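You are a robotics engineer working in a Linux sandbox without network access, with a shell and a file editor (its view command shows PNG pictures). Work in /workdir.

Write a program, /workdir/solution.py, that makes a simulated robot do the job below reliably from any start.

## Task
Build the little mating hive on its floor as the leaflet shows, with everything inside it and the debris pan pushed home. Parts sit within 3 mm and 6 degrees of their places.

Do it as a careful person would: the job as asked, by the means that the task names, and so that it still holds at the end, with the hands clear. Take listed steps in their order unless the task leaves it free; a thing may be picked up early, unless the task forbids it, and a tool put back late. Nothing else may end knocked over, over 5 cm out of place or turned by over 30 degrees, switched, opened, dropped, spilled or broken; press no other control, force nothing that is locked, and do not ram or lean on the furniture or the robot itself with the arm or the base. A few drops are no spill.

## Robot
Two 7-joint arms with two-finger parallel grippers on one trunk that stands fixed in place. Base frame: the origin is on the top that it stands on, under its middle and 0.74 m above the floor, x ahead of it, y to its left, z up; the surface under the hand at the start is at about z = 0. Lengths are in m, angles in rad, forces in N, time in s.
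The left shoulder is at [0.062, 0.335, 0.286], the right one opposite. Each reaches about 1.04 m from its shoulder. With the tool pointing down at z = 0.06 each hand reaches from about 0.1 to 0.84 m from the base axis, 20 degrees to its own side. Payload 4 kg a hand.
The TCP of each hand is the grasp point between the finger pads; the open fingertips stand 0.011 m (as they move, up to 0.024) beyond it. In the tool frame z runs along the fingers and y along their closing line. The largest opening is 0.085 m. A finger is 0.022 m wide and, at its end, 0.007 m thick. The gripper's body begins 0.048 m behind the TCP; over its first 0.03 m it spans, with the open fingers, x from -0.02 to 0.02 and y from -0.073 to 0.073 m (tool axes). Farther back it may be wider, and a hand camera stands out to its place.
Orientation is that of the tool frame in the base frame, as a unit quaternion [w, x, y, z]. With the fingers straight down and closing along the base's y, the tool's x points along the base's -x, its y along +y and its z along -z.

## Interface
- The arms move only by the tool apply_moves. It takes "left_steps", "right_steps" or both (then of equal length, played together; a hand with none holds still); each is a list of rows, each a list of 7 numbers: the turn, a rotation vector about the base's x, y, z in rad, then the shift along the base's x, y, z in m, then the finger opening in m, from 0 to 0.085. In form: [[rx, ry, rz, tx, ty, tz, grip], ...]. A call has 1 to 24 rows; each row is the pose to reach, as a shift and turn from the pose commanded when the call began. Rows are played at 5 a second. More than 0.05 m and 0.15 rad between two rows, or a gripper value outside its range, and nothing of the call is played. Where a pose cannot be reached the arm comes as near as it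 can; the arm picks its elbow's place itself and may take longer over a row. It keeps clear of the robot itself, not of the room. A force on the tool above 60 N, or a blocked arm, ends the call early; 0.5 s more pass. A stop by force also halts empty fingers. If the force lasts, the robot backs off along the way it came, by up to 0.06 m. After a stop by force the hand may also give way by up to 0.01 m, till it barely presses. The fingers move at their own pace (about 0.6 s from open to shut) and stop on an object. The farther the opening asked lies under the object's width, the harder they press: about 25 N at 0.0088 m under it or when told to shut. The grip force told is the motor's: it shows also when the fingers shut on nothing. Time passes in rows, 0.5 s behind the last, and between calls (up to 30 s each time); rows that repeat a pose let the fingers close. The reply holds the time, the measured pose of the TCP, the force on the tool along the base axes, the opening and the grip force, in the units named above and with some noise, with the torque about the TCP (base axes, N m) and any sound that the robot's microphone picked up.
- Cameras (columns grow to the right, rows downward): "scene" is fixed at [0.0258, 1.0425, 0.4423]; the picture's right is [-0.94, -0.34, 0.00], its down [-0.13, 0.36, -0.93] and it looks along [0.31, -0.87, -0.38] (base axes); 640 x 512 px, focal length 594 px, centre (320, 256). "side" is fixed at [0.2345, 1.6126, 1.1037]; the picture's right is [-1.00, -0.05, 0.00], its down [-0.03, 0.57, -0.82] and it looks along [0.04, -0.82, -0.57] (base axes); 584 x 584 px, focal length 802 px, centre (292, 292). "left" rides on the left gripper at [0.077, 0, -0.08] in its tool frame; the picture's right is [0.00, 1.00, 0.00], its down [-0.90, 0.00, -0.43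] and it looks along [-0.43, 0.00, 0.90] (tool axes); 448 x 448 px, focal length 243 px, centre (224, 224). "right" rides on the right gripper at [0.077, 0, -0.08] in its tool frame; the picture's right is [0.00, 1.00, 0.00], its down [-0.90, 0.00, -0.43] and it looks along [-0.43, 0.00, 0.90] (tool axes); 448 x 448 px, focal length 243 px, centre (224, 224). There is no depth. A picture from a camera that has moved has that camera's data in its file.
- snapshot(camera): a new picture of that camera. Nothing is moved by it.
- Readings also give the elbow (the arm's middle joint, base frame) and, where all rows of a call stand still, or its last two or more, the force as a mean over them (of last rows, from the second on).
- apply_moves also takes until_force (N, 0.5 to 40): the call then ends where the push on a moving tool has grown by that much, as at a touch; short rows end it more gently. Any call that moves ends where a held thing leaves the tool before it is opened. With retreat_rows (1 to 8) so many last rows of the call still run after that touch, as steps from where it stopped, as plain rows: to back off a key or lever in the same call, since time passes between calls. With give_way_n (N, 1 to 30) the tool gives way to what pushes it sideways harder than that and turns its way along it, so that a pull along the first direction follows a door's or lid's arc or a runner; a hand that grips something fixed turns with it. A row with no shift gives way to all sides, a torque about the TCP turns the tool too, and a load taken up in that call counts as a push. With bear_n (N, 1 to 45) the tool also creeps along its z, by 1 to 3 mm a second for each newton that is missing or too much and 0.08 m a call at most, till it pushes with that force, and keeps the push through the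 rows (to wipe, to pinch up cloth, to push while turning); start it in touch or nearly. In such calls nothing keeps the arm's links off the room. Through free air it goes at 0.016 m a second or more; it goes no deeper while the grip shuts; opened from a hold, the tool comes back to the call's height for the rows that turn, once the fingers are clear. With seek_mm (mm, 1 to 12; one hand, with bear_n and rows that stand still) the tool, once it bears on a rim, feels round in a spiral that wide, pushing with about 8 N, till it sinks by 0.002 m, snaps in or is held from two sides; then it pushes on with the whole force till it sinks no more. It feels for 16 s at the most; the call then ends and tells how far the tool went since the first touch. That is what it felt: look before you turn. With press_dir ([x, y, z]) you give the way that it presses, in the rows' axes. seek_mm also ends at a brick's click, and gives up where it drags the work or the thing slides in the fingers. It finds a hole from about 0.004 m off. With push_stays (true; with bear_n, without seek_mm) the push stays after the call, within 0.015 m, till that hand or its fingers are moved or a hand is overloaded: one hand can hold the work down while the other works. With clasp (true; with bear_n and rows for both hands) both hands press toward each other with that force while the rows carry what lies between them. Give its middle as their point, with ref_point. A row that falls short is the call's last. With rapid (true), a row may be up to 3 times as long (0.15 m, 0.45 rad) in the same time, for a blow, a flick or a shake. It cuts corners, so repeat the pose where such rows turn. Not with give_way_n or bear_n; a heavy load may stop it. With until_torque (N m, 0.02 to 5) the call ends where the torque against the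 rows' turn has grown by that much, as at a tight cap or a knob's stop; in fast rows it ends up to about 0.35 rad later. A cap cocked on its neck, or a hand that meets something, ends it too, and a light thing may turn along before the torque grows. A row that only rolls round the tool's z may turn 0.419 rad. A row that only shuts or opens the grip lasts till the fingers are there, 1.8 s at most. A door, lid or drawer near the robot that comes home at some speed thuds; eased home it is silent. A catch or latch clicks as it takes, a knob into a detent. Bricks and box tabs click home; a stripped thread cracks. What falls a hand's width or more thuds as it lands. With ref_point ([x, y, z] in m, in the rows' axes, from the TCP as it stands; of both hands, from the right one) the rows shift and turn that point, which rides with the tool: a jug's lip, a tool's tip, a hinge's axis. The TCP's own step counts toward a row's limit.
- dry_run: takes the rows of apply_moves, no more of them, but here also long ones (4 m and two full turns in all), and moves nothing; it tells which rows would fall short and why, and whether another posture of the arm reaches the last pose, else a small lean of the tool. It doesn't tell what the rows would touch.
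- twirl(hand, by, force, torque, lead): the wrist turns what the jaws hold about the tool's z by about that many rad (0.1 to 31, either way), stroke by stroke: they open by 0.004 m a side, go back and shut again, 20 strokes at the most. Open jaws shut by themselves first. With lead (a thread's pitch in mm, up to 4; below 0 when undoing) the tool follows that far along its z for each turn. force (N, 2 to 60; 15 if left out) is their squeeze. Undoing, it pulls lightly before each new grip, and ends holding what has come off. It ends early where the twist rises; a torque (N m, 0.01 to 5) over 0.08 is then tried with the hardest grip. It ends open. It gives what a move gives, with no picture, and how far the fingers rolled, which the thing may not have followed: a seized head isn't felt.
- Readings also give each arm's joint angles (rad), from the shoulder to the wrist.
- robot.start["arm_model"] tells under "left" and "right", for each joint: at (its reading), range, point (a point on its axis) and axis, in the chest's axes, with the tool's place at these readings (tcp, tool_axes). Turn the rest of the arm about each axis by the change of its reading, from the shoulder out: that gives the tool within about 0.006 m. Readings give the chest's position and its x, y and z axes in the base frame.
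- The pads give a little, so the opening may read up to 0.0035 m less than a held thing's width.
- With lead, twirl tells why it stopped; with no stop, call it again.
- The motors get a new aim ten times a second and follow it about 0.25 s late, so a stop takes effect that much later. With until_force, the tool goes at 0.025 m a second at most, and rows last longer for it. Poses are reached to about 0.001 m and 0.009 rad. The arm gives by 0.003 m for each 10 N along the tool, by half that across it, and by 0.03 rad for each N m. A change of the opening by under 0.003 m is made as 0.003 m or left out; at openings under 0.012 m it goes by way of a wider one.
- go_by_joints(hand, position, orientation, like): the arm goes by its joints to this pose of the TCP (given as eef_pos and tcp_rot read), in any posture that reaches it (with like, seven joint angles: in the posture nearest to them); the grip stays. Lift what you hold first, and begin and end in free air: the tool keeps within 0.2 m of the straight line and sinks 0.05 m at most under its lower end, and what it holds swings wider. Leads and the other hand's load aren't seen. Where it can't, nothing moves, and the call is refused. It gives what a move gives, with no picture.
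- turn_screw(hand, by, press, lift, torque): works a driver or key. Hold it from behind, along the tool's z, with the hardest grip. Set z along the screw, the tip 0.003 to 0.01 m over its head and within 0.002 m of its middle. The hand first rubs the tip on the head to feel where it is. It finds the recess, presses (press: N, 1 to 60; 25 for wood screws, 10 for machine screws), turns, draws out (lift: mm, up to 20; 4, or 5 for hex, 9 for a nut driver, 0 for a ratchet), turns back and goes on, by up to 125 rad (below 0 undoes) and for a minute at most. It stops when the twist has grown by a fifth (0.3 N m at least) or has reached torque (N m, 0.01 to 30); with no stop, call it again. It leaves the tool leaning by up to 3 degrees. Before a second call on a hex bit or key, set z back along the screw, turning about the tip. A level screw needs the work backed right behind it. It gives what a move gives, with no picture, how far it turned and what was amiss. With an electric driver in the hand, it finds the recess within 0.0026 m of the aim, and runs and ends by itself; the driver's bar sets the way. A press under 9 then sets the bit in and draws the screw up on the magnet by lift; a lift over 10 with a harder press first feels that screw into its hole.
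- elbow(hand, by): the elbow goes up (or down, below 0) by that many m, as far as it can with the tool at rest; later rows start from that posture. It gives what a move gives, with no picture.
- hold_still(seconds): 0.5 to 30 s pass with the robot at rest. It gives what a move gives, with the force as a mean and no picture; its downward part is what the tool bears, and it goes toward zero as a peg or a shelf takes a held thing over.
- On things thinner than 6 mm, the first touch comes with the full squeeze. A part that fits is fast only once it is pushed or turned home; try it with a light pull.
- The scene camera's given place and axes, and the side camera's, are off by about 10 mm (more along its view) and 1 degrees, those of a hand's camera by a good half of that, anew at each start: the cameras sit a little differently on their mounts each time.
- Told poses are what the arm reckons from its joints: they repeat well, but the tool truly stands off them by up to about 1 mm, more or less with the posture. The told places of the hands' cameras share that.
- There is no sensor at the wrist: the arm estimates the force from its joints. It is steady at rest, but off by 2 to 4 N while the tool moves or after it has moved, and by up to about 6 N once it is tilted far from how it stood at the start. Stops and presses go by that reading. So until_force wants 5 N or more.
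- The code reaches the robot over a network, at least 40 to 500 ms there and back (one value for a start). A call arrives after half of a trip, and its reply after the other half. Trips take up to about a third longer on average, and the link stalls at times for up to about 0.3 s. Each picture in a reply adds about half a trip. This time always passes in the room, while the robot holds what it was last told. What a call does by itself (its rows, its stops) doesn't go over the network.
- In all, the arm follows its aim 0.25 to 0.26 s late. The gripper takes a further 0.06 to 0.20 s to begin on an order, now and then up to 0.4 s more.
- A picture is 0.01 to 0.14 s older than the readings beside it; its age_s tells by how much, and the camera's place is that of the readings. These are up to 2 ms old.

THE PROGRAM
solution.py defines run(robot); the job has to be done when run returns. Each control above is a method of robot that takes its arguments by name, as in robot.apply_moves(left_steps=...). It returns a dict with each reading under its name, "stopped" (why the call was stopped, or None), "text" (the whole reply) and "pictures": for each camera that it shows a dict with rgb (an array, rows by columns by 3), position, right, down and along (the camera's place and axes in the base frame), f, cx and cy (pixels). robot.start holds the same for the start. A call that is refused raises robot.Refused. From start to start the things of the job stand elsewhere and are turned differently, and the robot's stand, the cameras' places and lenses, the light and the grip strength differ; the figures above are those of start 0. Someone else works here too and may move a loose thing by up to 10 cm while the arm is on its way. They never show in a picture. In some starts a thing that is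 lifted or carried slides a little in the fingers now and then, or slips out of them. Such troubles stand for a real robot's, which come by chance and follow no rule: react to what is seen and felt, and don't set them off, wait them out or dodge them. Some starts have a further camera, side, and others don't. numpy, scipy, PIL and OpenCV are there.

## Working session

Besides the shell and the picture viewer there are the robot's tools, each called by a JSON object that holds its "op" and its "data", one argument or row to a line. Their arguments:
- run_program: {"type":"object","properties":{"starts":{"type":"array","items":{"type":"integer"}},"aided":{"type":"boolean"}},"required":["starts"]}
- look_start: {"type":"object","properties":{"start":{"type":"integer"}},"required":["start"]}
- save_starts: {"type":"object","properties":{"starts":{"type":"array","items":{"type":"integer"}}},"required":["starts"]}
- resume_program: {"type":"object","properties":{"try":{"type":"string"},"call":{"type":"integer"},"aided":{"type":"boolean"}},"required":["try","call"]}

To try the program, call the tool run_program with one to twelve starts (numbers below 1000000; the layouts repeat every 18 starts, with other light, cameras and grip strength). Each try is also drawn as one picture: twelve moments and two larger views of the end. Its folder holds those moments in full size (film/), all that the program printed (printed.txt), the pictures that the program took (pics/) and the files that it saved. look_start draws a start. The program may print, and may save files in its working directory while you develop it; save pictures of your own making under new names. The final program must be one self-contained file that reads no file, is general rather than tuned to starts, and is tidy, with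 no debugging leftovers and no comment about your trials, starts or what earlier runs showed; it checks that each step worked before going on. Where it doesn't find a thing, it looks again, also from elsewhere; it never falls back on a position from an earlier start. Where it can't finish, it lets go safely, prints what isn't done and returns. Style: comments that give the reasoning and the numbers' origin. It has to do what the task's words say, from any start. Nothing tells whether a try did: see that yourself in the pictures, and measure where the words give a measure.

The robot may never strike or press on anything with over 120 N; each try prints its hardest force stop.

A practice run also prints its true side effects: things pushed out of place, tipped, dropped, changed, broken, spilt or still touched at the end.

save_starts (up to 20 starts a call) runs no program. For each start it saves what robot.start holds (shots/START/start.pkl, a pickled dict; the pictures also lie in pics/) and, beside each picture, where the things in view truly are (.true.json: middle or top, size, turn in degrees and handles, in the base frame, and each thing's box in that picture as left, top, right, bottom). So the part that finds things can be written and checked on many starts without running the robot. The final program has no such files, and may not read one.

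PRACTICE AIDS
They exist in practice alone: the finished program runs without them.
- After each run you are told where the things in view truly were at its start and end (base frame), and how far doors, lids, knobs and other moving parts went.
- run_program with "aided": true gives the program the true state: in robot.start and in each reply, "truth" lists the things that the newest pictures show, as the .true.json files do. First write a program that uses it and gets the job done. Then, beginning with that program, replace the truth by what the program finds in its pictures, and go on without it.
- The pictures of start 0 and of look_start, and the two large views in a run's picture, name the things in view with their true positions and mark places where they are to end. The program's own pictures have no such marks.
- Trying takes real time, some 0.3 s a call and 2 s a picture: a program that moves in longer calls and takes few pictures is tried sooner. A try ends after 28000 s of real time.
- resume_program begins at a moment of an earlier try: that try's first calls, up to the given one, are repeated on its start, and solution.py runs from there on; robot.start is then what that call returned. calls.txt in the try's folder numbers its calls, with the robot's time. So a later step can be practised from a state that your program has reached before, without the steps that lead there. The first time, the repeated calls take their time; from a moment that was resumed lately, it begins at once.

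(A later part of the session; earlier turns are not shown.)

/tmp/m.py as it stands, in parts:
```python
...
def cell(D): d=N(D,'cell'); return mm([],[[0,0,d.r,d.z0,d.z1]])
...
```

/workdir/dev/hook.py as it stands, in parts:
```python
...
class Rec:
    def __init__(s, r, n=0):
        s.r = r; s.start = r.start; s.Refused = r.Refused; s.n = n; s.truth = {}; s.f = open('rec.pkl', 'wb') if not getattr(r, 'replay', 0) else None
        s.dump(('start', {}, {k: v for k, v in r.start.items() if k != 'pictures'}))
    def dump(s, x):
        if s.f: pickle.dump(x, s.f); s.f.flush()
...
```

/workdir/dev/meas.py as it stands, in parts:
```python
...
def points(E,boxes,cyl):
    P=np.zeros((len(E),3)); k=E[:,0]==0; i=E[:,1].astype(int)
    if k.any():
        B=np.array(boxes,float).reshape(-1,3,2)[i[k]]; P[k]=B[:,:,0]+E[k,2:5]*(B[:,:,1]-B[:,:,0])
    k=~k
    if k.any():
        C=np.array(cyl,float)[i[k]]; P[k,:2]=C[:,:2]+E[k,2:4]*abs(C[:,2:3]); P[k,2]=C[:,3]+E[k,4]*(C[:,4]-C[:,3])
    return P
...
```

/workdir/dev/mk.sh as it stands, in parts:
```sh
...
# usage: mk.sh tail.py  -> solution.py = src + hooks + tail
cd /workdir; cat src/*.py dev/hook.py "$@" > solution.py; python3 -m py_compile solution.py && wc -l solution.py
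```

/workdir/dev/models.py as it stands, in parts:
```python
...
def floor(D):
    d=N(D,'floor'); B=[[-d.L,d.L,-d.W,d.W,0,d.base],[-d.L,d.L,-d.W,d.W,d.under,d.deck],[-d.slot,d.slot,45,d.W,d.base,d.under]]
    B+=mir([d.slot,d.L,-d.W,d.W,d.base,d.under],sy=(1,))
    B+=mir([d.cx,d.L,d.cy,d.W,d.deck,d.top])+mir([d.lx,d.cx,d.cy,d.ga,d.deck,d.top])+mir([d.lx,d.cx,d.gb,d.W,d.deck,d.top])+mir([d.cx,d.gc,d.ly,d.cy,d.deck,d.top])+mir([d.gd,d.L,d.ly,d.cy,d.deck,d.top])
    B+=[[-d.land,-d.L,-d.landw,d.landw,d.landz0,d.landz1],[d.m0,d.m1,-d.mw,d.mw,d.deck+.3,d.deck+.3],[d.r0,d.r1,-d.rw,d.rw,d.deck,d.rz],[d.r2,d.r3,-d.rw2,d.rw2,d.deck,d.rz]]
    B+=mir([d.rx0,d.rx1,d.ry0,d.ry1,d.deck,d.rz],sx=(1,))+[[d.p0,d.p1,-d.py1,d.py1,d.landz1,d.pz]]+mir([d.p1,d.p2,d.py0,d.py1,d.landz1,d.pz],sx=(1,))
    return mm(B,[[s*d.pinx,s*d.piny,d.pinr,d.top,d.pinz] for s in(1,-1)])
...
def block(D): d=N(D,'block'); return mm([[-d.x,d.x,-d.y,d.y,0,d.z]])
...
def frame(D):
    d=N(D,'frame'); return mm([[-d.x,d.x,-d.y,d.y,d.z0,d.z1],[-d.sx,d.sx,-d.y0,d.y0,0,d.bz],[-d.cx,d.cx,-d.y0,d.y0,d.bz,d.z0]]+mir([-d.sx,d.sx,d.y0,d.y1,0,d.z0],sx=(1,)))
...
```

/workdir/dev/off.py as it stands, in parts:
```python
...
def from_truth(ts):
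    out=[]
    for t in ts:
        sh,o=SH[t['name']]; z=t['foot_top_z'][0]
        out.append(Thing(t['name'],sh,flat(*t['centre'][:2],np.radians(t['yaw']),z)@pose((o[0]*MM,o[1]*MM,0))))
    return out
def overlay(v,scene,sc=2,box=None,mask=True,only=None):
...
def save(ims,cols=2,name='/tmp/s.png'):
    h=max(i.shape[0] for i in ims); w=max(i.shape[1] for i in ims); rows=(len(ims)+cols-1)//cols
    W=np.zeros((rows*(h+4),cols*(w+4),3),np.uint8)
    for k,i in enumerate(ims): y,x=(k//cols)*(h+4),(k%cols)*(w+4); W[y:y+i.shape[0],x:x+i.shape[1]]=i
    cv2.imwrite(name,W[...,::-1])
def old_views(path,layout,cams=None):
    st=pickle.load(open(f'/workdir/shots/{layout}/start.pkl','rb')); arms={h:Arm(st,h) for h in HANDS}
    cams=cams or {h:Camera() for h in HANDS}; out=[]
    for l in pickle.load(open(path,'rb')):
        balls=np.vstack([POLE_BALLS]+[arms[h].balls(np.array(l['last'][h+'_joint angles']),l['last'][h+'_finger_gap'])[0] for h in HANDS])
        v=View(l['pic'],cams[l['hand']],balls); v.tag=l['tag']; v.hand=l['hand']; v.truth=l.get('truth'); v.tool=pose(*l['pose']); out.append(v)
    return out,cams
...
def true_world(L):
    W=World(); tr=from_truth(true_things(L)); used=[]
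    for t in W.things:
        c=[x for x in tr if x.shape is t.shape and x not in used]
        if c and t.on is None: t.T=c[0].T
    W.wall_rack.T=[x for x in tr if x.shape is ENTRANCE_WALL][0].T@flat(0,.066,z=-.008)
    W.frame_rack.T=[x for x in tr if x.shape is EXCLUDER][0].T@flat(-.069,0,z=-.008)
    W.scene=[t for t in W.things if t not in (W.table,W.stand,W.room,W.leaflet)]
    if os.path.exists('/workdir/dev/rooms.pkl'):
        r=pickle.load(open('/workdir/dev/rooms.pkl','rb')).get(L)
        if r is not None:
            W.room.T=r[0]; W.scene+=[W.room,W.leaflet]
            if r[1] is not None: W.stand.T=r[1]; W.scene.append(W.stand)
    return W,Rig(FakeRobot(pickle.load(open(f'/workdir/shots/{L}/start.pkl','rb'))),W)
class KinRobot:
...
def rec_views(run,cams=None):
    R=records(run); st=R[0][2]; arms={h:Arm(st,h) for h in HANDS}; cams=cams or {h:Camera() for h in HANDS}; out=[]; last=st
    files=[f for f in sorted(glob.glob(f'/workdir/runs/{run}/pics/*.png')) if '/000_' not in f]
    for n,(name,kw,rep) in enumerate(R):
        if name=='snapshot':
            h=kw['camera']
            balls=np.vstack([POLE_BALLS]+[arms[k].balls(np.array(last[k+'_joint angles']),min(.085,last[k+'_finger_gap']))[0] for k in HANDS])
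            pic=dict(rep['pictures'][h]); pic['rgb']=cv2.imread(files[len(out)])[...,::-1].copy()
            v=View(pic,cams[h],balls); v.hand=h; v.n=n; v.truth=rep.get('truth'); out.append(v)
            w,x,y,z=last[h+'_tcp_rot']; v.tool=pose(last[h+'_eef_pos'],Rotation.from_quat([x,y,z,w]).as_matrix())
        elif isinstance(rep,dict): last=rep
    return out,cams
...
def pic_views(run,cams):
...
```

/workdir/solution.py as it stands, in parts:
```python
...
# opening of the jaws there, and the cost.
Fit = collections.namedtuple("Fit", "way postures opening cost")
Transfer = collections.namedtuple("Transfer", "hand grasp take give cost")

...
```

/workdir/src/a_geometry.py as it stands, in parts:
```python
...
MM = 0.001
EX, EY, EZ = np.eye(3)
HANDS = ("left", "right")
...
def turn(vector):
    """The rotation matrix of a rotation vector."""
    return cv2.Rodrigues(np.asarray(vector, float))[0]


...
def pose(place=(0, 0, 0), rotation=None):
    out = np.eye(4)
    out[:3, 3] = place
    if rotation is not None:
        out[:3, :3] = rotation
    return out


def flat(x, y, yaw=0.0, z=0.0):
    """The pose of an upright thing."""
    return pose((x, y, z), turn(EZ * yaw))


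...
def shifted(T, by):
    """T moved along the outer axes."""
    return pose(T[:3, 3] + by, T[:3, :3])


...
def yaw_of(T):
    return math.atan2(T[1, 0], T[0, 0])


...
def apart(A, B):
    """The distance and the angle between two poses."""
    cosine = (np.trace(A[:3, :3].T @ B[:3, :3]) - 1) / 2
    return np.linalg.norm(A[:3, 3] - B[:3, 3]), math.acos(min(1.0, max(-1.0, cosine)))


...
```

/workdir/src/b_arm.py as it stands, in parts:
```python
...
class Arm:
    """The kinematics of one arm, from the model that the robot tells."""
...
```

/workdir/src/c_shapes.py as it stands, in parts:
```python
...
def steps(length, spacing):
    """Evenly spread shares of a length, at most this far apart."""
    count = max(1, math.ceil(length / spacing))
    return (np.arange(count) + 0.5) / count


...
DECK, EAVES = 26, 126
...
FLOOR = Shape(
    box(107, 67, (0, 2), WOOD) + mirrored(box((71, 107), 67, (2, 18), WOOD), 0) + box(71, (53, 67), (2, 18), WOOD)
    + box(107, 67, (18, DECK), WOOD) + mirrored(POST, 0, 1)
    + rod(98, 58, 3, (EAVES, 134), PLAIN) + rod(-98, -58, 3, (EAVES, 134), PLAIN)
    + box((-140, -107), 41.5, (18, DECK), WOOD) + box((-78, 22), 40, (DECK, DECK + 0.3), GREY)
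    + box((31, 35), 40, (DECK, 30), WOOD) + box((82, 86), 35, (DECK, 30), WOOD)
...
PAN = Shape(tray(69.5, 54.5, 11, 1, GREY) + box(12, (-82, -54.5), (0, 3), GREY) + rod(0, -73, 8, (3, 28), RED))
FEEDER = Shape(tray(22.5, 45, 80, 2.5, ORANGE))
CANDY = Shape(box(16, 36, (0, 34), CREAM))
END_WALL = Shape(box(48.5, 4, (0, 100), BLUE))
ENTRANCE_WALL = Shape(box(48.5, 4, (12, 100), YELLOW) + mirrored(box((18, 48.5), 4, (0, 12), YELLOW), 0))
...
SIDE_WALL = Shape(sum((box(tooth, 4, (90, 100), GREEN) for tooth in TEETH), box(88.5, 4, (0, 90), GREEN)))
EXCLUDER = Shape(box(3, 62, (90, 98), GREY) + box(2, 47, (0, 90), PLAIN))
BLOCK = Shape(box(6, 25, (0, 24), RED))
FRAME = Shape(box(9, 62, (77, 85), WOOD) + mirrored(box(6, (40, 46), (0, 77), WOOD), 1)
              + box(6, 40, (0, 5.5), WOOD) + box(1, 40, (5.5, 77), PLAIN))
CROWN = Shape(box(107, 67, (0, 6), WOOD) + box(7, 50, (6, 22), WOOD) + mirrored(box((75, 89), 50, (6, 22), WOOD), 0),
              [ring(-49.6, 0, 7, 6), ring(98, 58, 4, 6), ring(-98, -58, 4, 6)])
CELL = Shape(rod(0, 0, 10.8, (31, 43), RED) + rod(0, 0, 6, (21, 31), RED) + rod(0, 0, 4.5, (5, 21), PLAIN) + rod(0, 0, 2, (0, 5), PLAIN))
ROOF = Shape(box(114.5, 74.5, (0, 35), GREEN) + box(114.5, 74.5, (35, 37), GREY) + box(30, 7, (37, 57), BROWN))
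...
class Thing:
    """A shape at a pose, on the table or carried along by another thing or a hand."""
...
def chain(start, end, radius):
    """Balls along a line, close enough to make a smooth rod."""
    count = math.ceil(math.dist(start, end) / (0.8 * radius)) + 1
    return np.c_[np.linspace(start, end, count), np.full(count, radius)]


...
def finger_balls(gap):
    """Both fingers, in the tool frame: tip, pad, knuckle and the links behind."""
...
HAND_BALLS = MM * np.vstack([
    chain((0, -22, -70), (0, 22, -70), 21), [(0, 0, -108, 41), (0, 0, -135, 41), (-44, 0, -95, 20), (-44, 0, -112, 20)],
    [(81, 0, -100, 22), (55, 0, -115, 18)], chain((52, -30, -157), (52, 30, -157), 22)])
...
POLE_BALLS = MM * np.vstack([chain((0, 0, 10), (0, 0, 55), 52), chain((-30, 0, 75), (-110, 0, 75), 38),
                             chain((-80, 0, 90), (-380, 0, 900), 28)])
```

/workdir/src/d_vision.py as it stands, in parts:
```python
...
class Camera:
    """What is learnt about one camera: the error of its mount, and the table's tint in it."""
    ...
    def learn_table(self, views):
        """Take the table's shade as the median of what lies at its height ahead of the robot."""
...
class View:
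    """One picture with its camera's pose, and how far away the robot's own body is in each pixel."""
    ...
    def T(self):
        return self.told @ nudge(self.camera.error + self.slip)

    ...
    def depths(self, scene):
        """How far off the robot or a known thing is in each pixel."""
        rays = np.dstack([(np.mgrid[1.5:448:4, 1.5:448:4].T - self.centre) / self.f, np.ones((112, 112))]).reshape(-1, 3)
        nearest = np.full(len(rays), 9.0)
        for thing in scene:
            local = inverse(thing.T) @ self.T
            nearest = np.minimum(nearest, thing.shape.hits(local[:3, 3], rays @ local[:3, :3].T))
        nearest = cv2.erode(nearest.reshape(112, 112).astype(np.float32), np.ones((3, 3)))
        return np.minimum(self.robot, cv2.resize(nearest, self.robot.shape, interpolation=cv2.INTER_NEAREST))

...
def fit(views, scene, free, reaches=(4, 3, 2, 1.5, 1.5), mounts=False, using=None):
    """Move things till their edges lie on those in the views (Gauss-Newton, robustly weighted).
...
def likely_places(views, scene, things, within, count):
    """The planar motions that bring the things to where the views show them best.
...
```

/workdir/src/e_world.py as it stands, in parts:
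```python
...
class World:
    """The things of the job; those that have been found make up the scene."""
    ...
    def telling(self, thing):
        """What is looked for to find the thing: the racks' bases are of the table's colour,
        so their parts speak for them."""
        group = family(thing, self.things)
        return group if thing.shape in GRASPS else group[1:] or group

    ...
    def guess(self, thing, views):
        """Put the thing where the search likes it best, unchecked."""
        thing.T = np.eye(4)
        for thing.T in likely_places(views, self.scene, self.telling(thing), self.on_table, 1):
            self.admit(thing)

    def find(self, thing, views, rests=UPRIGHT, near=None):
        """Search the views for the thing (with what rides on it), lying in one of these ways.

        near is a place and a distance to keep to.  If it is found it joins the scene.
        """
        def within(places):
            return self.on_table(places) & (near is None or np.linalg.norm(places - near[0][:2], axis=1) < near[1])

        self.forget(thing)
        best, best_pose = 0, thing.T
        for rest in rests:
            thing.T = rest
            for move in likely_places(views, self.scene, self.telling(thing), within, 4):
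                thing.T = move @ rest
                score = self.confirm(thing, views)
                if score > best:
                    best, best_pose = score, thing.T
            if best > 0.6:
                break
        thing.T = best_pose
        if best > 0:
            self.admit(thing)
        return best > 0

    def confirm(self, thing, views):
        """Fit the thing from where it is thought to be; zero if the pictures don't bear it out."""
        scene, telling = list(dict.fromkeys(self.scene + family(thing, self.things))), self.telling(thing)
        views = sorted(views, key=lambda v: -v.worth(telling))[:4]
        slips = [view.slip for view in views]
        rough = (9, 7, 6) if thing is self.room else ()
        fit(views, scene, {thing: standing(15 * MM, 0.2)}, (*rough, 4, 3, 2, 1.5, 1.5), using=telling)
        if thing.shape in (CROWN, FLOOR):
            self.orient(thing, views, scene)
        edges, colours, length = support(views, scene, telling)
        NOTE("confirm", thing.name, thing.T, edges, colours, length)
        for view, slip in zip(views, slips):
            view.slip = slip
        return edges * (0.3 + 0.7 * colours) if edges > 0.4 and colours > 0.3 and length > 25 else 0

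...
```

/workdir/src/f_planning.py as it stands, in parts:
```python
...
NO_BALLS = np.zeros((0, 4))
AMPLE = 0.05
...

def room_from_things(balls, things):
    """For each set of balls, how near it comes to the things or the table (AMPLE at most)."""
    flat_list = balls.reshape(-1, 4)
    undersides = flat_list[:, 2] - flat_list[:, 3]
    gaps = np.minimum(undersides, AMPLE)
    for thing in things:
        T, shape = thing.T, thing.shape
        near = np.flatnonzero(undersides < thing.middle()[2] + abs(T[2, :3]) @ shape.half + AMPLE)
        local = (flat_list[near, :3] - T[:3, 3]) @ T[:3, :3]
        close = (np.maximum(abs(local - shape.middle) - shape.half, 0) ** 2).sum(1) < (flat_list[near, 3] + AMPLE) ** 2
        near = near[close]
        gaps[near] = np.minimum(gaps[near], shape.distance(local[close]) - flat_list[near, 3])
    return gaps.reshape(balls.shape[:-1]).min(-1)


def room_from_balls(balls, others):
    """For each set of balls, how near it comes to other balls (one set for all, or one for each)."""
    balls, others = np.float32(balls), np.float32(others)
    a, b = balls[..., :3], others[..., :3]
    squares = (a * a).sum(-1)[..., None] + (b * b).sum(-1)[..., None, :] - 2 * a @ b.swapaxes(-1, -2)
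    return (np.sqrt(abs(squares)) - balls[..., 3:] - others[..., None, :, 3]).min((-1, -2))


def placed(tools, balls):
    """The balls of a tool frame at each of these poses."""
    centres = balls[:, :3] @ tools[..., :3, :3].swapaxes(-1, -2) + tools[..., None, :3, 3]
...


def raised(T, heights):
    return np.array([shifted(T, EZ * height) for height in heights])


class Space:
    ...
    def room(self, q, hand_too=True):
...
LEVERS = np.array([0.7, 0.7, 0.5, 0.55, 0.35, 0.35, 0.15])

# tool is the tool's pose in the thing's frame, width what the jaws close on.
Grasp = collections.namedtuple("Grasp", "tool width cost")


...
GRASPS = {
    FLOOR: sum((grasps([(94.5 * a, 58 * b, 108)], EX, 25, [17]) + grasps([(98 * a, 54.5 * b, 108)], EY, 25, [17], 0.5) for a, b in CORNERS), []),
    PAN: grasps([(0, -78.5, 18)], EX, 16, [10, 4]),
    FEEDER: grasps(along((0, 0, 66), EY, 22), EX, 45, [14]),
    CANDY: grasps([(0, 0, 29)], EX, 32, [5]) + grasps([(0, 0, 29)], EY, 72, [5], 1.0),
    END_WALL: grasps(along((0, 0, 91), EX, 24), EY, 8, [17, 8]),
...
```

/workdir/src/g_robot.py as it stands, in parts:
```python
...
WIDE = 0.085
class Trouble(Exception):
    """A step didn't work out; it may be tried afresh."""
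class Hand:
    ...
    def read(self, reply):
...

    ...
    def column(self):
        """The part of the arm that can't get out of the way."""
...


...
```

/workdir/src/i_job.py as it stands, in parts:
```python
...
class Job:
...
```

View /tmp/s.png

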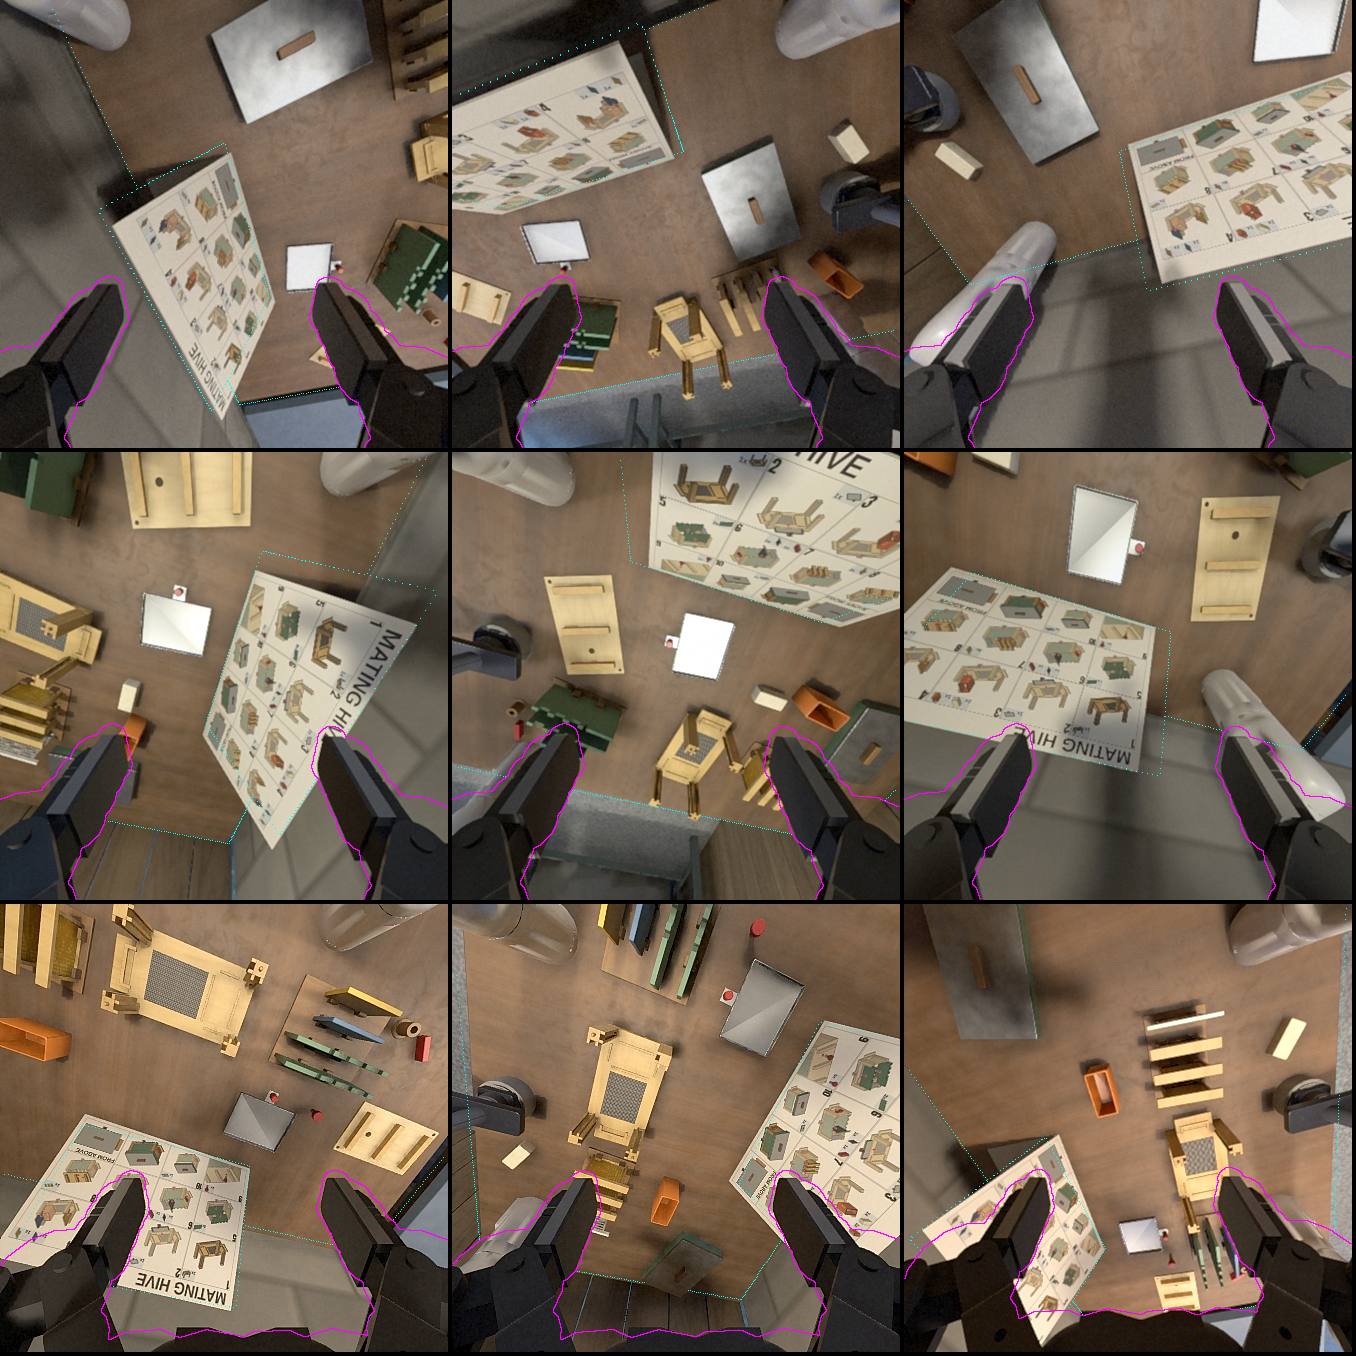

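```bash
cd /workdir; python3 - <<'EOF'
p='dev/hook.py'; s=open(p).read()
s=s.replace("""s.f = open('rec.pkl', 'wb') if not getattr(r, 'replay', 0) else None""","""s.f = open('rec.pkl', 'wb')""")
open(p,'w').write(s)
p='src/d_vision.py'; s=open(p).read()
s=s.replace("""        rays = np.dstack([(np.mgrid[1.5:448:4, 1.5:448:4].T - self.centre) / self.f, np.ones((112, 112))]).reshape(-1, 3)
""","""        height, width = self.robot.shape
        grid = (np.mgrid[1.5:width:4, 1.5:height:4].T - self.centre) / self.f
        rays = np.c_[grid.reshape(-1, 2), np.ones(grid.size // 2)]
""")
s=s.replace("""        nearest = cv2.erode(nearest.reshape(112, 112).astype(np.float32), np.ones((3, 3)))
        return np.minimum(self.robot, cv2.resize(nearest, self.robot.shape, interpolation=cv2.INTER_NEAREST))""","""        nearest = cv2.erode(nearest.reshape(grid.shape[:2]).astype(np.float32), np.ones((3, 3)))
        return np.minimum(self.robot, cv2.resize(nearest, (width, height), interpolation=cv2.INTER_NEAREST))""")
open(p,'w').write(s)
p='src/e_world.py'; s=open(p).read()
s=s.replace("rough = (9, 7, 6) if","rough = (20, 16, 12, 9, 7, 6) if")
open(p,'w').write(s)
EOF
cat > /tmp/t11.py <<'EOF'
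exec(open('/workdir/dev/off.py').read())
def NOTE(*a):
    if a[0]=='confirm': print('    ',a[1],(a[2][:2,3]*1000).round(),'%.1f'%np.degrees(yaw_of(a[2])),'%.2f %.2f'%a[3:5],a[5])
ims=[]
for run in ('012_start11','012_start3','012_start1'):
    vs=pic_views(run,{h:Camera() for h in HANDS})[:8]
    for k in (0,4): vs[k].camera.learn_table(vs[k:k+4])
    W=World(); t0=time.time(); print(run,W.find(W.room,vs),time.time()-t0)
for s in range(18,27):
    vs,c=old_views(f'/workdir/runs/009_start{s}/log.pkl',s-18)
    for h in HANDS: c[h].learn_table([v for v in vs if v.hand==h])
    W=World(); t0=time.time(); print(s,W.find(W.room,vs),time.time()-t0)
EOF
python3 /tmp/t11.py
```

```text
     room [ 534. -190.] -89.1 0.47 0.77 2024
     room [ 719. -220.] -102.6 0.13 0.76 2226
012_start11 True 1.4855129718780518
     room [462. 245.] 89.9 0.56 0.79 1934
     room [505. 445.] -56.0 0.10 0.68 2720
012_start3 True 1.466233491897583
     room [583. 129.] 1.2 0.43 0.75 1798
     room [127.  95.] -180.0 0.26 0.31 1604
     room [726. 162.] 97.7 0.12 0.70 2366
     room [ 805. -335.] -178.2 0.00 0.00 0
012_start1 True 1.5498838424682617
     room [574.  -1.] -0.6 0.48 0.76 1956
     room [130.  60.] 179.1 0.15 0.30 1746
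     room [806. 355.] 1.8 0.15 0.64 1548
     room [800.  93.] 0.6 0.17 0.66 1460
18 True 1.5080311298370361
     room [586. 130.] 0.3 0.40 0.78 1704
     room [747. 178.] 97.3 0.10 0.69 2190
     room [792. 121.] 0.1 0.35 0.67 1318
     room [ 835. -196.] -7.2 0.19 0.69 1532
19 True 1.5198214054107666
     room [592.  94.] -0.1 0.44 0.78 1764
     room [805. 104.] 1.5 0.21 0.67 1408
     room [693. 110.] 11.0 0.13 0.75 1438
     room [ 805. -365.] -176.5 0.00 0.00 0
20 True 1.6046240329742432
     room [467. 244.] 90.8 0.75 0.77 1882
     room [499. 444.] -58.2 0.15 0.70 2484
21 True 1.4528529644012451
     room [ 496. -239.] -89.5 0.65 0.79 1886
     room [ 458. -454.] -178.7 0.16 0.68 2768
     room [ 513. -337.] -82.2 0.17 0.75 1896
22 True 1.6802666187286377
     room [587. -53.] -0.5 0.51 0.74 1888
     room [ 852. -151.] -96.0 0.13 0.68 2330
     room [ 650. -140.] -95.4 0.11 0.60 2406
     room [ 747. -129.] -96.0 0.13 0.68 2412
23 True 1.2843141555786133
     room [589. 224.] -0.0 0.49 0.79 1540
     room [714. 255.] 107.9 0.10 0.63 2452
     room [ 805. -215.] -180.0 0.00 0.00 0
     room [381. 362.] 90.8 0.17 0.25 1530
24 True 1.1029961109161377
     room [ 460. -246.] -89.3 0.53 0.70 1870
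     room [ 474. -453.] 179.7 0.24 0.71 1970
     room [ 477. -523.] -179.9 0.14 0.64 1808
25 True 1.1124811172485352
     room [ 589. -284.] 0.0 0.57 0.73 1634
     room [ 805. -320.] -174.7 0.00 0.00 0
     room [790. 235.] -180.0 0.00 0.00 0
     room [296. 177.] 89.9 0.30 0.15 2210
26 True 1.528268814086914
```

```bash
cd /workdir; python3 - <<'EOF'
p='src/e_world.py'; s=open(p).read()
s=s.replace("""            for move in likely_places(views, self.scene, self.telling(thing), within, 4):
                thing.T = move @ rest
                score = self.confirm(thing, views)
""","""            for rank, move in enumerate(likely_places(views, self.scene, self.telling(thing), within, 4)):
                thing.T = move @ rest
                score = self.confirm(thing, views) * (1 - 0.07 * rank)
""")
s=s.replace("""        return edges * (0.3 + 0.7 * colours) if edges > 0.4 and colours > 0.3 and length > 25 else 0""","""        # Where the table meets the dark walls, much of its edge doesn't show.
        enough = 0.3 if thing is self.room else 0.45
        return edges * (0.3 + 0.7 * colours) if edges > enough and colours > 0.3 and length > 25 else 0""")
open(p,'w').write(s)
EOF
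cat > /tmp/t12.py <<'EOF'
exec(open('/workdir/dev/off.py').read())
rooms={}; ims=[]
for L in range(18):
    st=pickle.load(open(f'/workdir/shots/{L}/start.pkl','rb')); arms={h:Arm(st,h) for h in HANDS}
    balls=np.vstack([POLE_BALLS]+[arms[h].balls(np.array(st[h+'_joint angles']),.085)[0] for h in HANDS])
    if L<9:
        vs,c=old_views(f'/workdir/runs/009_start{L+18}/log.pkl',L)
        for h in HANDS: c[h].learn_table([v for v in vs if v.hand==h])
    else:
        vs=[View(p,Camera(),balls) for p in st['pictures'].values()]
        for v in vs: v.camera.learn_table([v])
    W=World(); ok=W.find(W.room,vs)
    if not ok: W.guess(W.room,vs)
    W.scene+=from_truth(true_things(L)); W.scene=[t for t in W.scene]
    W2,_=true_world(L); W.scene+=[W2.wall_rack,W2.frame_rack]
    sk=W.find(W.stand,vs)
    rooms[L]=(W.room.T,W.stand.T if sk else None); print(L,ok,(W.room.T[:2,3]*1000).round(),round(np.degrees(yaw_of(W.room.T))),sk and (W.stand.T[:2,3]*1000).round(), (W2.cell.T[:2,3]*1000).round(), (W2.block.T[:2,3]*1000).round())
    if L>=9:
        v=View(st['pictures']['scene'],Camera(),balls); ims.append(cv2.resize(overlay(v,W.scene,2,mask=False,only=[W.leaflet,W.table]+[W.stand]*sk),None,fx=.35,fy=.35,interpolation=cv2.INTER_AREA))
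pickle.dump(rooms,open('/workdir/dev/rooms.pkl','wb')); save(ims,3)
EOF
python3 /tmp/t12.py
```

```text
0 True [574.  -1.] -1 False [207. 490.] [387. 610.]
1 True [586. 130.] 0 False [395. 429.] [205. 581.]
2 True [592.  94.] 0 [181. 428.] [435. 392.] [ 51. 443.]
3 True [467. 244.] 91 False [-122.  -56.] [  30. -239.]
4 True [ 496. -239.] -89 False [514. 323.] [933. 242.]
5 True [587. -53.] -1 [179. 325.] [187. 387.] [220. 525.]
6 True [589. 224.] 0 [177. 636.] [521. 475.] [ 88. 724.]
7 True [ 460. -246.] -89 [900. 172.] [979. 148.] [1006.   16.]
8 True [ 589. -284.] 0 False [ 292. -117.] [296. 207.]
9 False [595.  -5.] -1 [193. 425.] [508. 377.] [ 62. 430.]Traceback (most recent call last):
  File "/tmp/t12.py", line 19, in <module>
    v=View(st['pictures']['scene'],Camera(),balls); ims.append(cv2.resize(overlay(v,W.scene,2,mask=False,only=[W.leaflet,W.table]+[W.stand]*sk),None,fx=.35,fy=.35,interpolation=cv2.INTER_AREA))
                                                                                                                                  ~~~~~~~~~^~~
TypeError: can't multiply sequence by non-int of type 'numpy.bool'
```

View /tmp/s.png

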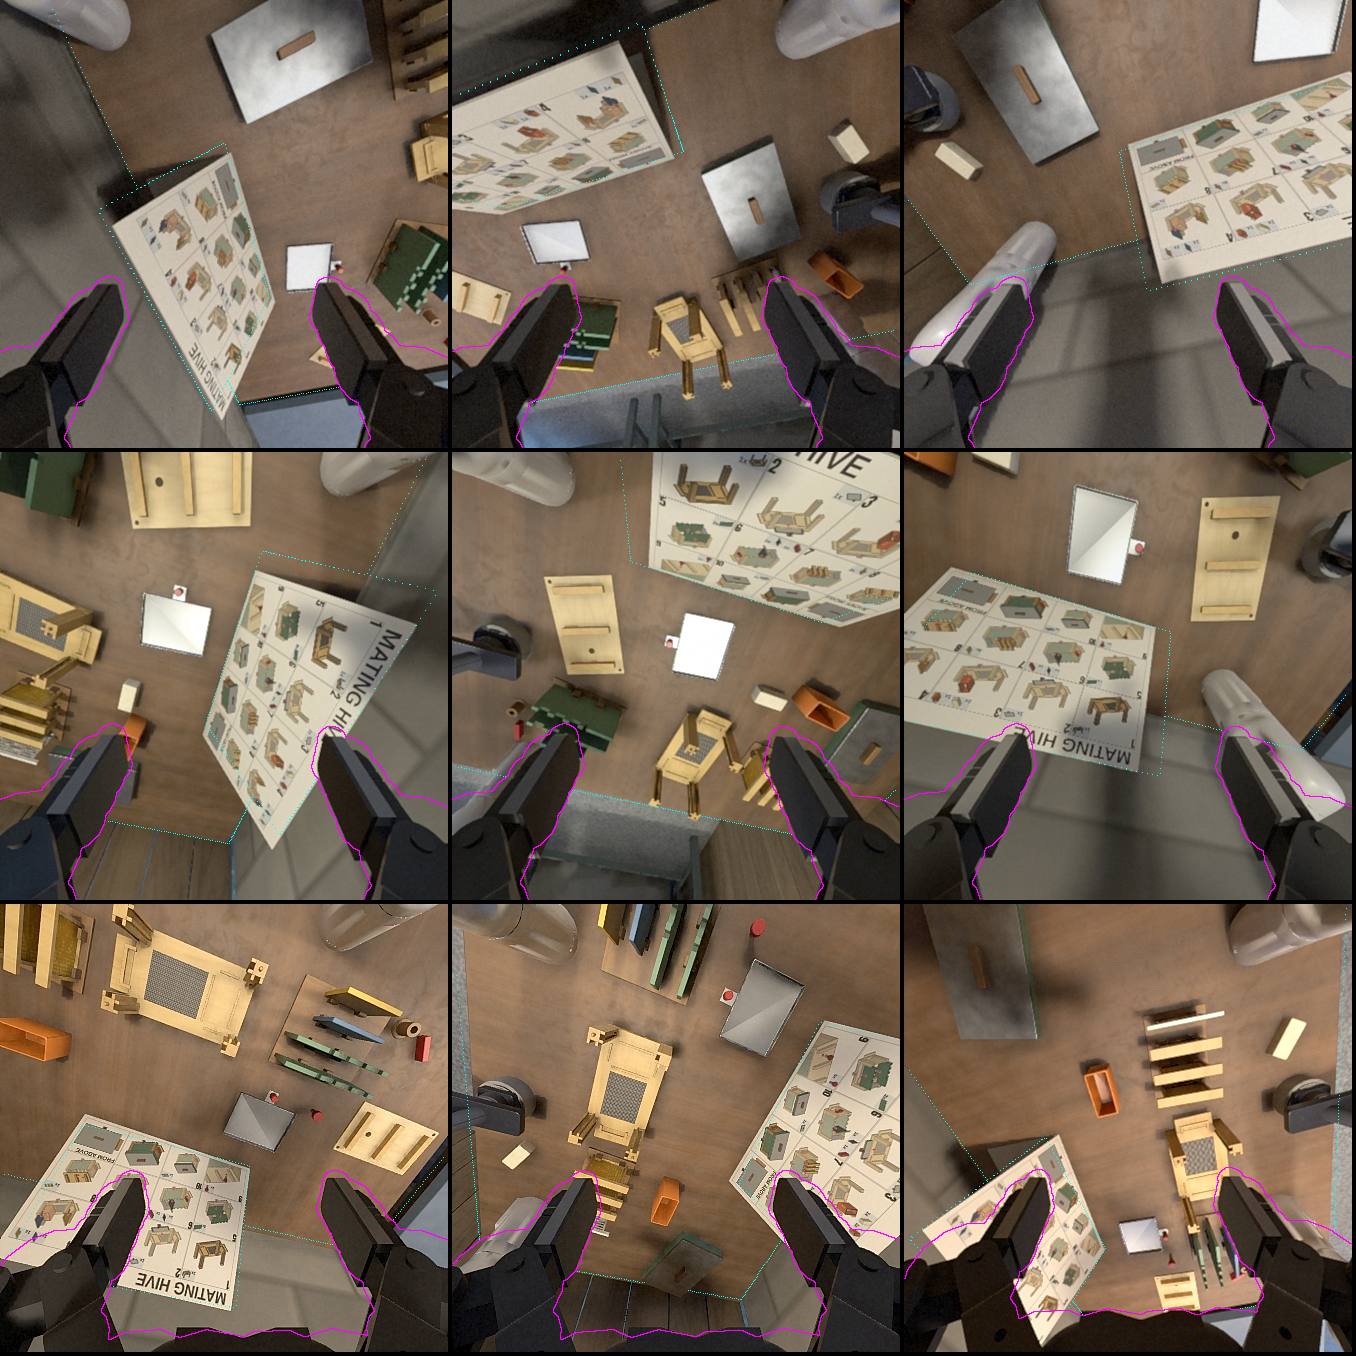

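```bash
cd /workdir; sed -i 's/\[W.stand\]\*sk/[W.stand]*int(sk)/' /tmp/t12.py; python3 /tmp/t12.py | tail -9
```

```text
9 False [595.  -5.] -1 [193. 425.] [508. 377.] [ 62. 430.]
10 True [591.   0.] 0 [178. 423.] [ 34. 425.] [402. 349.]
11 True [ 546. -196.] -91 [932. 213.] [975. 323.] [1048.  286.]
12 True [ 72. 224.] -179 [134. 674.] [232. 596.] [274. 787.]
13 True [ 541. -251.] -1 False [392. -94.] [131. 236.]
14 True [579. -94.] 0 [179. 326.] [278. 365.] [157. 470.]
15 False [550.  10.] 3 False [467. 324.] [-59. 434.]
16 True [395. 198.] 89 [   0. -194.] [ -82. -117.] [-214. -247.]
17 True [584.   3.] 0 [170. 433.] [333. 519.] [186. 520.]
```

```bash
cd /workdir; python3 - <<'EOF'
exec(open('/workdir/dev/off.py').read())
r=pickle.load(open('/workdir/dev/rooms.pkl','rb'))
r[12]=(flat(.545,.25,0),r[12][1]); r[1]=(r[1][0],flat(.183,.526)); r[3]=(r[3][0],flat(.024,-.166))
for L in r:
    if r[L][1] is None: r[L]=(r[L][0],r[L][0]@flat(-.408,.425))
pickle.dump(r,open('/workdir/dev/rooms.pkl','wb'))
EOF
cat > src/h_transfer.py <<'EOF'

# ----------------------------------------------------------------------------
# The leaflet's steps.
# ----------------------------------------------------------------------------
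class Step:
    """How one part goes onto the floor; lengths in millimetres, in the floor's frame.

    turns: in how many ways round it fits.  entry: how far from the seat the close fit
    begins.  drop: how far above the seat it is let go, where the fingers can't follow.
    """

    def __init__(self, shape, x, y, z, yaw=0.0, turns=2, entry=0, drop=0):
        self.shape, self.turns, self.seat = shape, turns, flat(x * MM, y * MM, yaw, z * MM)
        self.out = -EY if shape is PAN else EZ
        end = drop * EZ
        mouth = end + self.out * (entry - end @ self.out)
        # The part is lined up 5 mm before the close fit.  It comes there from 25 mm over the pins.
        hover = mouth + 5 * self.out
        free = [max(159 - z, entry + 25) * EZ]
        if shape is PAN:
            free = [hover - 10 * EY + 45 * EZ]
        if shape is BLOCK:
            # Its pocket lies only 3 mm off the entrance wall, so it comes in from outside.
            free = [(-20, 0, 35), (-20, 0, 80)]
        self.offsets = np.array([end, mouth, hover, *free]) * MM

    def seats(self):
        return [self.seat @ flat(0, 0, 2 * np.pi * i / self.turns) for i in range(self.turns)]

    def ways(self, floor):
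        """For each way round: the part's poses from where it is let go out to free air."""
        return [floor @ np.array([shifted(seat, by) for by in self.offsets]) for seat in self.seats()]


STEPS = [
    Step(PAN, 0, -2, 2, turns=1, entry=120, drop=2),
    Step(FEEDER, 58.4, 0, DECK, entry=4),
    Step(CANDY, 58.4, 0, DECK + 2.5, entry=77.5, drop=56),
    Step(END_WALL, 98, 0, DECK, np.pi / 2, entry=100),
    Step(ENTRANCE_WALL, -98, 0, DECK, np.pi / 2, entry=100),
    Step(SIDE_WALL, 0, 58, DECK, turns=1, entry=100),
    Step(SIDE_WALL, 0, -58, DECK, turns=1, entry=100),
    Step(EXCLUDER, 23.9, 0, DECK, entry=10),
    Step(BLOCK, -111, 0, DECK, entry=4),
    *(Step(FRAME, x, 0, EAVES - 10 - 77, entry=10, drop=2.5) for x in (-0.1, -33.2, -66.1)),
    Step(CROWN, 0, 0, EAVES, turns=1, entry=8),
    Step(CELL, -49.6, 0, EAVES + 6 - 31, turns=6, entry=31),
    Step(ROOF, 0, 0, 117, entry=31),
]

# ----------------------------------------------------------------------------
# Choosing how a thing is taken from one place to another.
# ----------------------------------------------------------------------------
# How one grasp works out at one place: the arm's postures along the way, the
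# opening of the jaws there, and the cost.
Fit = collections.namedtuple("Fit", "way postures opening cost")
Transfer = collections.namedtuple("Transfer", "hand grasp take give cost")

# By how much the jaws open wider than the thing, with what that costs: to come down
# round a thing takes more room than to let go of it.
TO_TAKE = (24 * MM, 0), (14 * MM, 0.4), (8 * MM, 1.2)
TO_GIVE = (12 * MM, 0), (6 * MM, 0.2), (3.5 * MM, 0.6)


def fits(rig, hand, part, way, choices, margins, standing_at=None):
    """Those of the grasps that work all along a way of the part's poses, each with its Fit.

    The way starts where the part rests, and the open hand comes or goes straight above that.
    """
    choices = list(choices)
    if not choices:
        return {}
    tools = way @ np.array([grasp.tool for grasp in choices])[:, None]
    widths = np.array([grasp.width for grasp in choices])
    leans = np.arccos(np.clip(-tools[:, 0, 2, 2], -1, 1))
    costs = np.where(leans < 1.35, (leans / 0.55) ** 2, np.inf)
    space = rig.space(hand, [part], whole=False)
    space.load, space.gap = NO_BALLS, WIDE / 2
    resting = Thing(part.name, part.shape, way[0] if standing_at is None else standing_at)
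    lifts = raised(np.eye(4), [0, 0.012, 0.025, 0.05, 0.08])
    openings = np.zeros(len(choices))
    for width in np.unique(widths):
        these = np.flatnonzero((widths == width) & np.isfinite(costs))
        above = lifts @ tools[these, :1]
        closed = np.minimum.reduce([
            room_from_things(placed(tools[these], finger_balls(width)), space.things).min(1),
            room_from_things(placed(np.hstack([above, tools[these]]), HAND_BALLS), space.things).min(1) - 2 * MM,
            room_from_things(placed(above, HAND_BALLS), [resting]).min(1) - 2 * MM])
        best = np.full(len(these), np.inf)
        for margin, cost in margins:
            todo = np.flatnonzero((best > cost + 0.3) & (closed > MM))
            opening = min(width + margin, WIDE)
            balls = placed(above[todo], finger_balls(opening))
            room = np.minimum(room_from_things(balls, space.things).min(1), closed[todo])
            # Beside the thing itself the open fingers have only the room that their opening gives.
            feasible = (room > MM) & (room_from_things(balls, [resting]).min(1) > MM)
            total = np.where(feasible, cost + 150 * (5 * MM - room).clip(0), np.inf)
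            openings[these[todo[total < best[todo]]]] = opening
            best[todo] = np.minimum(best[todo], total)
        costs[these] += best
    good = np.flatnonzero(np.isfinite(costs))
    postures, arm_costs = space.postures(tools[good])
    return {choices[i]: Fit(way, q, openings[i], costs[i] + cost)
            for i, q, cost in zip(good, postures, arm_costs) if np.isfinite(cost)}


def cheapest(tables):
    """For each grasp the best of its fits in several tables, each table with an added cost."""
    best = {}
    for table, extra in tables:
        for grasp, found in table.items():
            if grasp not in best or found.cost + extra < best[grasp].cost:
                best[grasp] = found._replace(cost=found.cost + extra)
    return best


def takings(rig, hand, part, at):
    """The grasps by which the hand can pick the part up from a pose.

    It is lifted clear of everything (150 mm) if the arm reaches that far, else of the
    racks' pegs.  A light thing that lies at the end of the arm's reach may also be met
    askew, since the closing jaws square it up.
    """
    choices = GRASPS[part.shape]
    high = fits(rig, hand, part, raised(at, [0, 0.07, 0.15]), choices, TO_TAKE)
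    rest = [grasp for grasp in choices if grasp not in high]
    tables = [(high, 0), (fits(rig, hand, part, raised(at, [0, 0.05]), rest, TO_TAKE), 0.8)]
    if part.shape in (BLOCK, CANDY) and not any(table for table, _ in tables):
        for askew in -0.25, 0.25, -0.5, 0.5:
            way = raised(pose(at[:3, 3], turn(EZ * askew) @ at[:3, :3]), [0, 0.05])
            tables.append((fits(rig, hand, part, way, choices, [(45 * MM, 0)], at), 1 + 4 * abs(askew)))
    return cheapest(tables)


def givings(rig, hand, part, ways, choices):
    """Those of the grasps by which the hand can bring the part to the end of one of these ways."""
    return cheapest([(fits(rig, hand, part, way, choices, TO_GIVE), 0) for way in ways])


def best_transfer(rig, part, ways, takes):
    """The best way to bring the part along one of these ways, given each hand's takings; or None."""
    found = []
    for hand, take in takes.items():
        for grasp, give in givings(rig, hand, part, ways, take).items():
            swing = np.linalg.norm((take[grasp].postures[-1] - give.postures[-1]) * LEVERS)
            found.append(Transfer(hand, grasp, take[grasp], give, grasp.cost + take[grasp].cost + give.cost + 0.2 * swing))
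    return min(found, key=lambda transfer: transfer.cost, default=None)


def set_down(at):
    """The way by which a thing is put on the table."""
    return raised(at, [0, 0.07, 0.15])


def reach_cost(rig, points):
    """For points on the table: how far each is outside the ring round an arm's column in
    which that arm works easily from above; summed over the arms, with the better one doubled."""
    spans = np.array([np.linalg.norm(points[..., :2] - hand.arm.shoulder[:2], axis=-1) for hand in rig.hands])
    outside = (0.30 - spans).clip(0) + (spans - 0.62).clip(0)
    return outside.sum(0) + outside.min(0)


def free_places(rig, thing, balls, others, wanted, turns):
    """Upright poses on a 25 mm grid at which these balls of the thing lie on the table and
    touch nothing, with a cost that grows as room and reach fall short."""
    grid = np.mgrid[0.1:0.8:0.025, -0.5:0.5:0.025].reshape(2, -1).T
    rotations = np.array([flat(0, 0, yaw) for yaw in np.arange(turns) * 2 * np.pi / turns])
    poses = np.tile(rotations, (len(grid), 1, 1))
    poses[:, :2, 3] = np.repeat(grid, turns, 0)
    poses = np.vstack([[thing.T], poses])
    poses = poses[reach_cost(rig, poses[:, :3, 3]) < 0.45]
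    robot = np.vstack([POLE_BALLS] + [hand.column() for hand in rig.hands])
    costs = []
    for i in range(0, len(poses), 500):
        spread = placed(poses[i:i + 500], balls)
        room = np.minimum(room_from_things(spread, others, table=False), room_from_balls(spread, robot) - 0.02)
        on_table = rig.world.on_table(spread[..., :2].reshape(-1, 2), 0.01).reshape(len(spread), -1).all(1)
        costs.append(np.where(on_table & (room > 6 * MM), 3 * (1 - room / wanted).clip(0) ** 2, np.inf)
                     + 10 * reach_cost(rig, spread).mean(1))
    costs = np.concatenate(costs)
    return poses[np.isfinite(costs)], costs[np.isfinite(costs)]


def spread_out(poses, costs, count):
    """The cheapest few of the poses, leaving out those within 60 mm and 35 degrees of a cheaper one."""
    chosen = []
    for i in np.argsort(costs)[:3000]:
        if len(chosen) < count and all(np.any(np.greater(apart(poses[i], other), (0.06, 0.6))) for other in chosen):
            chosen.append(poses[i])
    return chosen
EOF
python3 - <<'EOF'
p='/workdir/src/f_planning.py'; s=open(p).read()
s=s.replace('''def room_from_things(balls, things):
    """For each set of balls, how near it comes to the things or the table (AMPLE at most)."""''','''def room_from_things(balls, things, table=True):
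    """For each set of balls, how near it comes to the things or the table (AMPLE at most)."""''')
s=s.replace("    gaps = np.minimum(undersides, AMPLE)\n","    gaps = np.minimum(undersides, AMPLE) if table else np.full(len(undersides), AMPLE)\n")
s=s.replace('''# tool is the tool's pose in the thing's frame, width what the jaws close on.
Grasp = collections.namedtuple("Grasp", "tool width cost")
''','''
class Grasp:
    """The tool's pose in a thing's frame, the width that the jaws close on, and a cost."""

    def __init__(self, tool, width, cost=0.0):
        self.tool, self.width, self.cost = tool, width, cost
''')
open(p,'w').write(s)
EOF
cat > src/j_work.py <<'EOF'

    # ---- Choosing where to build ----

    def unplaced(self, shape):
        return [thing for thing in self.world.things if thing.shape is shape and thing not in self.built]

    def takes(self, part, at=None):
        return {hand: takings(self.rig, hand, part, part.T if at is None else at) for hand in self.rig.hands}

    def rehearse(self, site, takes, limit):
        """What all the steps would cost with the floor at this site, as far as the limit."""
        poses = [(thing, thing.on, thing.at) for thing in self.world.things]
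        self.floor.T, total, left = site, 0, list(takes)
        for step in STEPS:
            part = next(part for part in left if part.shape is step.shape)
            left.remove(part)
            transfer = best_transfer(self.rig, part, step.ways(site), takes[part])
            if transfer is None:
                # A part can be set down and taken afresh, if only some grasp brings it to its seat.
                possible = any(givings(self.rig, hand, part, step.ways(site), GRASPS[part.shape]) for hand in self.rig.hands)
                total += 12 if possible else np.inf
            else:
                total += min(transfer.cost, 12)
            NOTE("   ", part.name, transfer and transfer.cost, total)
            part.on, part.at = self.floor, step.seat
            if total > limit:
                break
        for thing, thing.on, thing.at in poses:
            pass
        return total

    def choose_site(self):
        """Leave the floor where it is if the job can be done there, else move it to free table.

        It needs room all round, and 150 mm before the slot for the pan and the hand that brings it.
        """
        world, rig = self.world, self.rig
        parts = [thing for thing in world.things if thing.shape in GRASPS and thing is not self.floor]
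        takes = {part: self.takes(part) for part in parts}
        pan_way = [chain((x, -0.075, 0.008), (x, -0.19, 0.008), 0.012) for x in (-0.05, 0, 0.05)]
        hands_over = [(0, -0.215, 0.02, 0.01), (0, -0.215, 0.11, 0.03), (-0.13, 0, 0.13, 0.03)]
        balls = np.vstack([FLOOR.balls[:40] * [1, 1, 1, 0], *pan_way, hands_over])
        others = [thing for thing in world.scene if thing not in (self.floor, world.pan)]
        poses, costs = free_places(rig, self.floor, balls, others, 0.05, 24)
        clear = room_from_things(placed(poses, FLOOR.balls), [world.pan], table=False) > 0.01
        here = self.floor.T
        # Moving the floor is reckoned as dear as setting a part down on the way.
        best, chosen = np.inf, None
        if len(poses) and np.array_equal(poses[0], here):
            best = self.rehearse(here, takes, np.inf) - 8
        NOTE("site here", here, best, len(poses))
        floor_takes = self.takes(self.floor)
        for site in spread_out(poses[clear], costs[clear], 8):
            if best < 22:
                break
            transfer = best_transfer(rig, self.floor, [set_down(site)], floor_takes)
            total = np.inf if transfer is None else transfer.cost + self.rehearse(site, takes, best - transfer.cost)
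            NOTE("site", site, transfer and transfer.cost, total)
            if total < best:
                best, chosen = total, site
        if best == np.inf:
            raise Trouble("no place on the table has room to build in")
        return chosen
EOF
cat > /tmp/t13.py <<'EOF'
exec(open('/workdir/dev/off.py').read())
def NOTE(*a):
    if a[0].startswith('site') or len(sys.argv)>2: print('  ',*['<%.0f %.0f %.0f>'%(*(x[:2,3]*1000),np.degrees(yaw_of(x))) if isinstance(x,np.ndarray) else '%.1f'%x if isinstance(x,float) else x for x in a])
for L in eval(sys.argv[1]):
    W,rig=true_world(L); job=Job.__new__(Job); job.world,job.rig,job.floor,job.built=W,rig,W.floor,[]
    t0=time.time()
    try: s=job.choose_site(); print('==',L,'stay' if s is None else ((s[:2,3]*1000).round(),round(np.degrees(yaw_of(s)))),'%.0fs'%(time.time()-t0),flush=True)
    except Trouble as e: print('==',L,e)
EOF
(python3 /tmp/t13.py 'range(0,9)' > /tmp/o1.txt 2>&1 &  python3 /tmp/t13.py 'range(9,18)' > /tmp/o2.txt 2>&1; wait); cat /tmp/o1.txt /tmp/o2.txt
```

```text
Traceback (most recent call last):
  File "/tmp/t13.py", line 1, in <module>
    exec(open('/workdir/dev/off.py').read())
    ~~~~^^^^^^^^^^^^^^^^^^^^^^^^^^^^^^^^^^^^
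  File "<string>", line 4, in <module>
  File "/workdir/src/j_work.py", line 4
    def unplaced(self, shape):
IndentationError: unexpected indent
Traceback (most recent call last):
  File "/tmp/t13.py", line 1, in <module>
    exec(open('/workdir/dev/off.py').read())
    ~~~~^^^^^^^^^^^^^^^^^^^^^^^^^^^^^^^^^^^^
  File "<string>", line 4, in <module>
  File "/workdir/src/j_work.py", line 4
    def unplaced(self, shape):
IndentationError: unexpected indent
```

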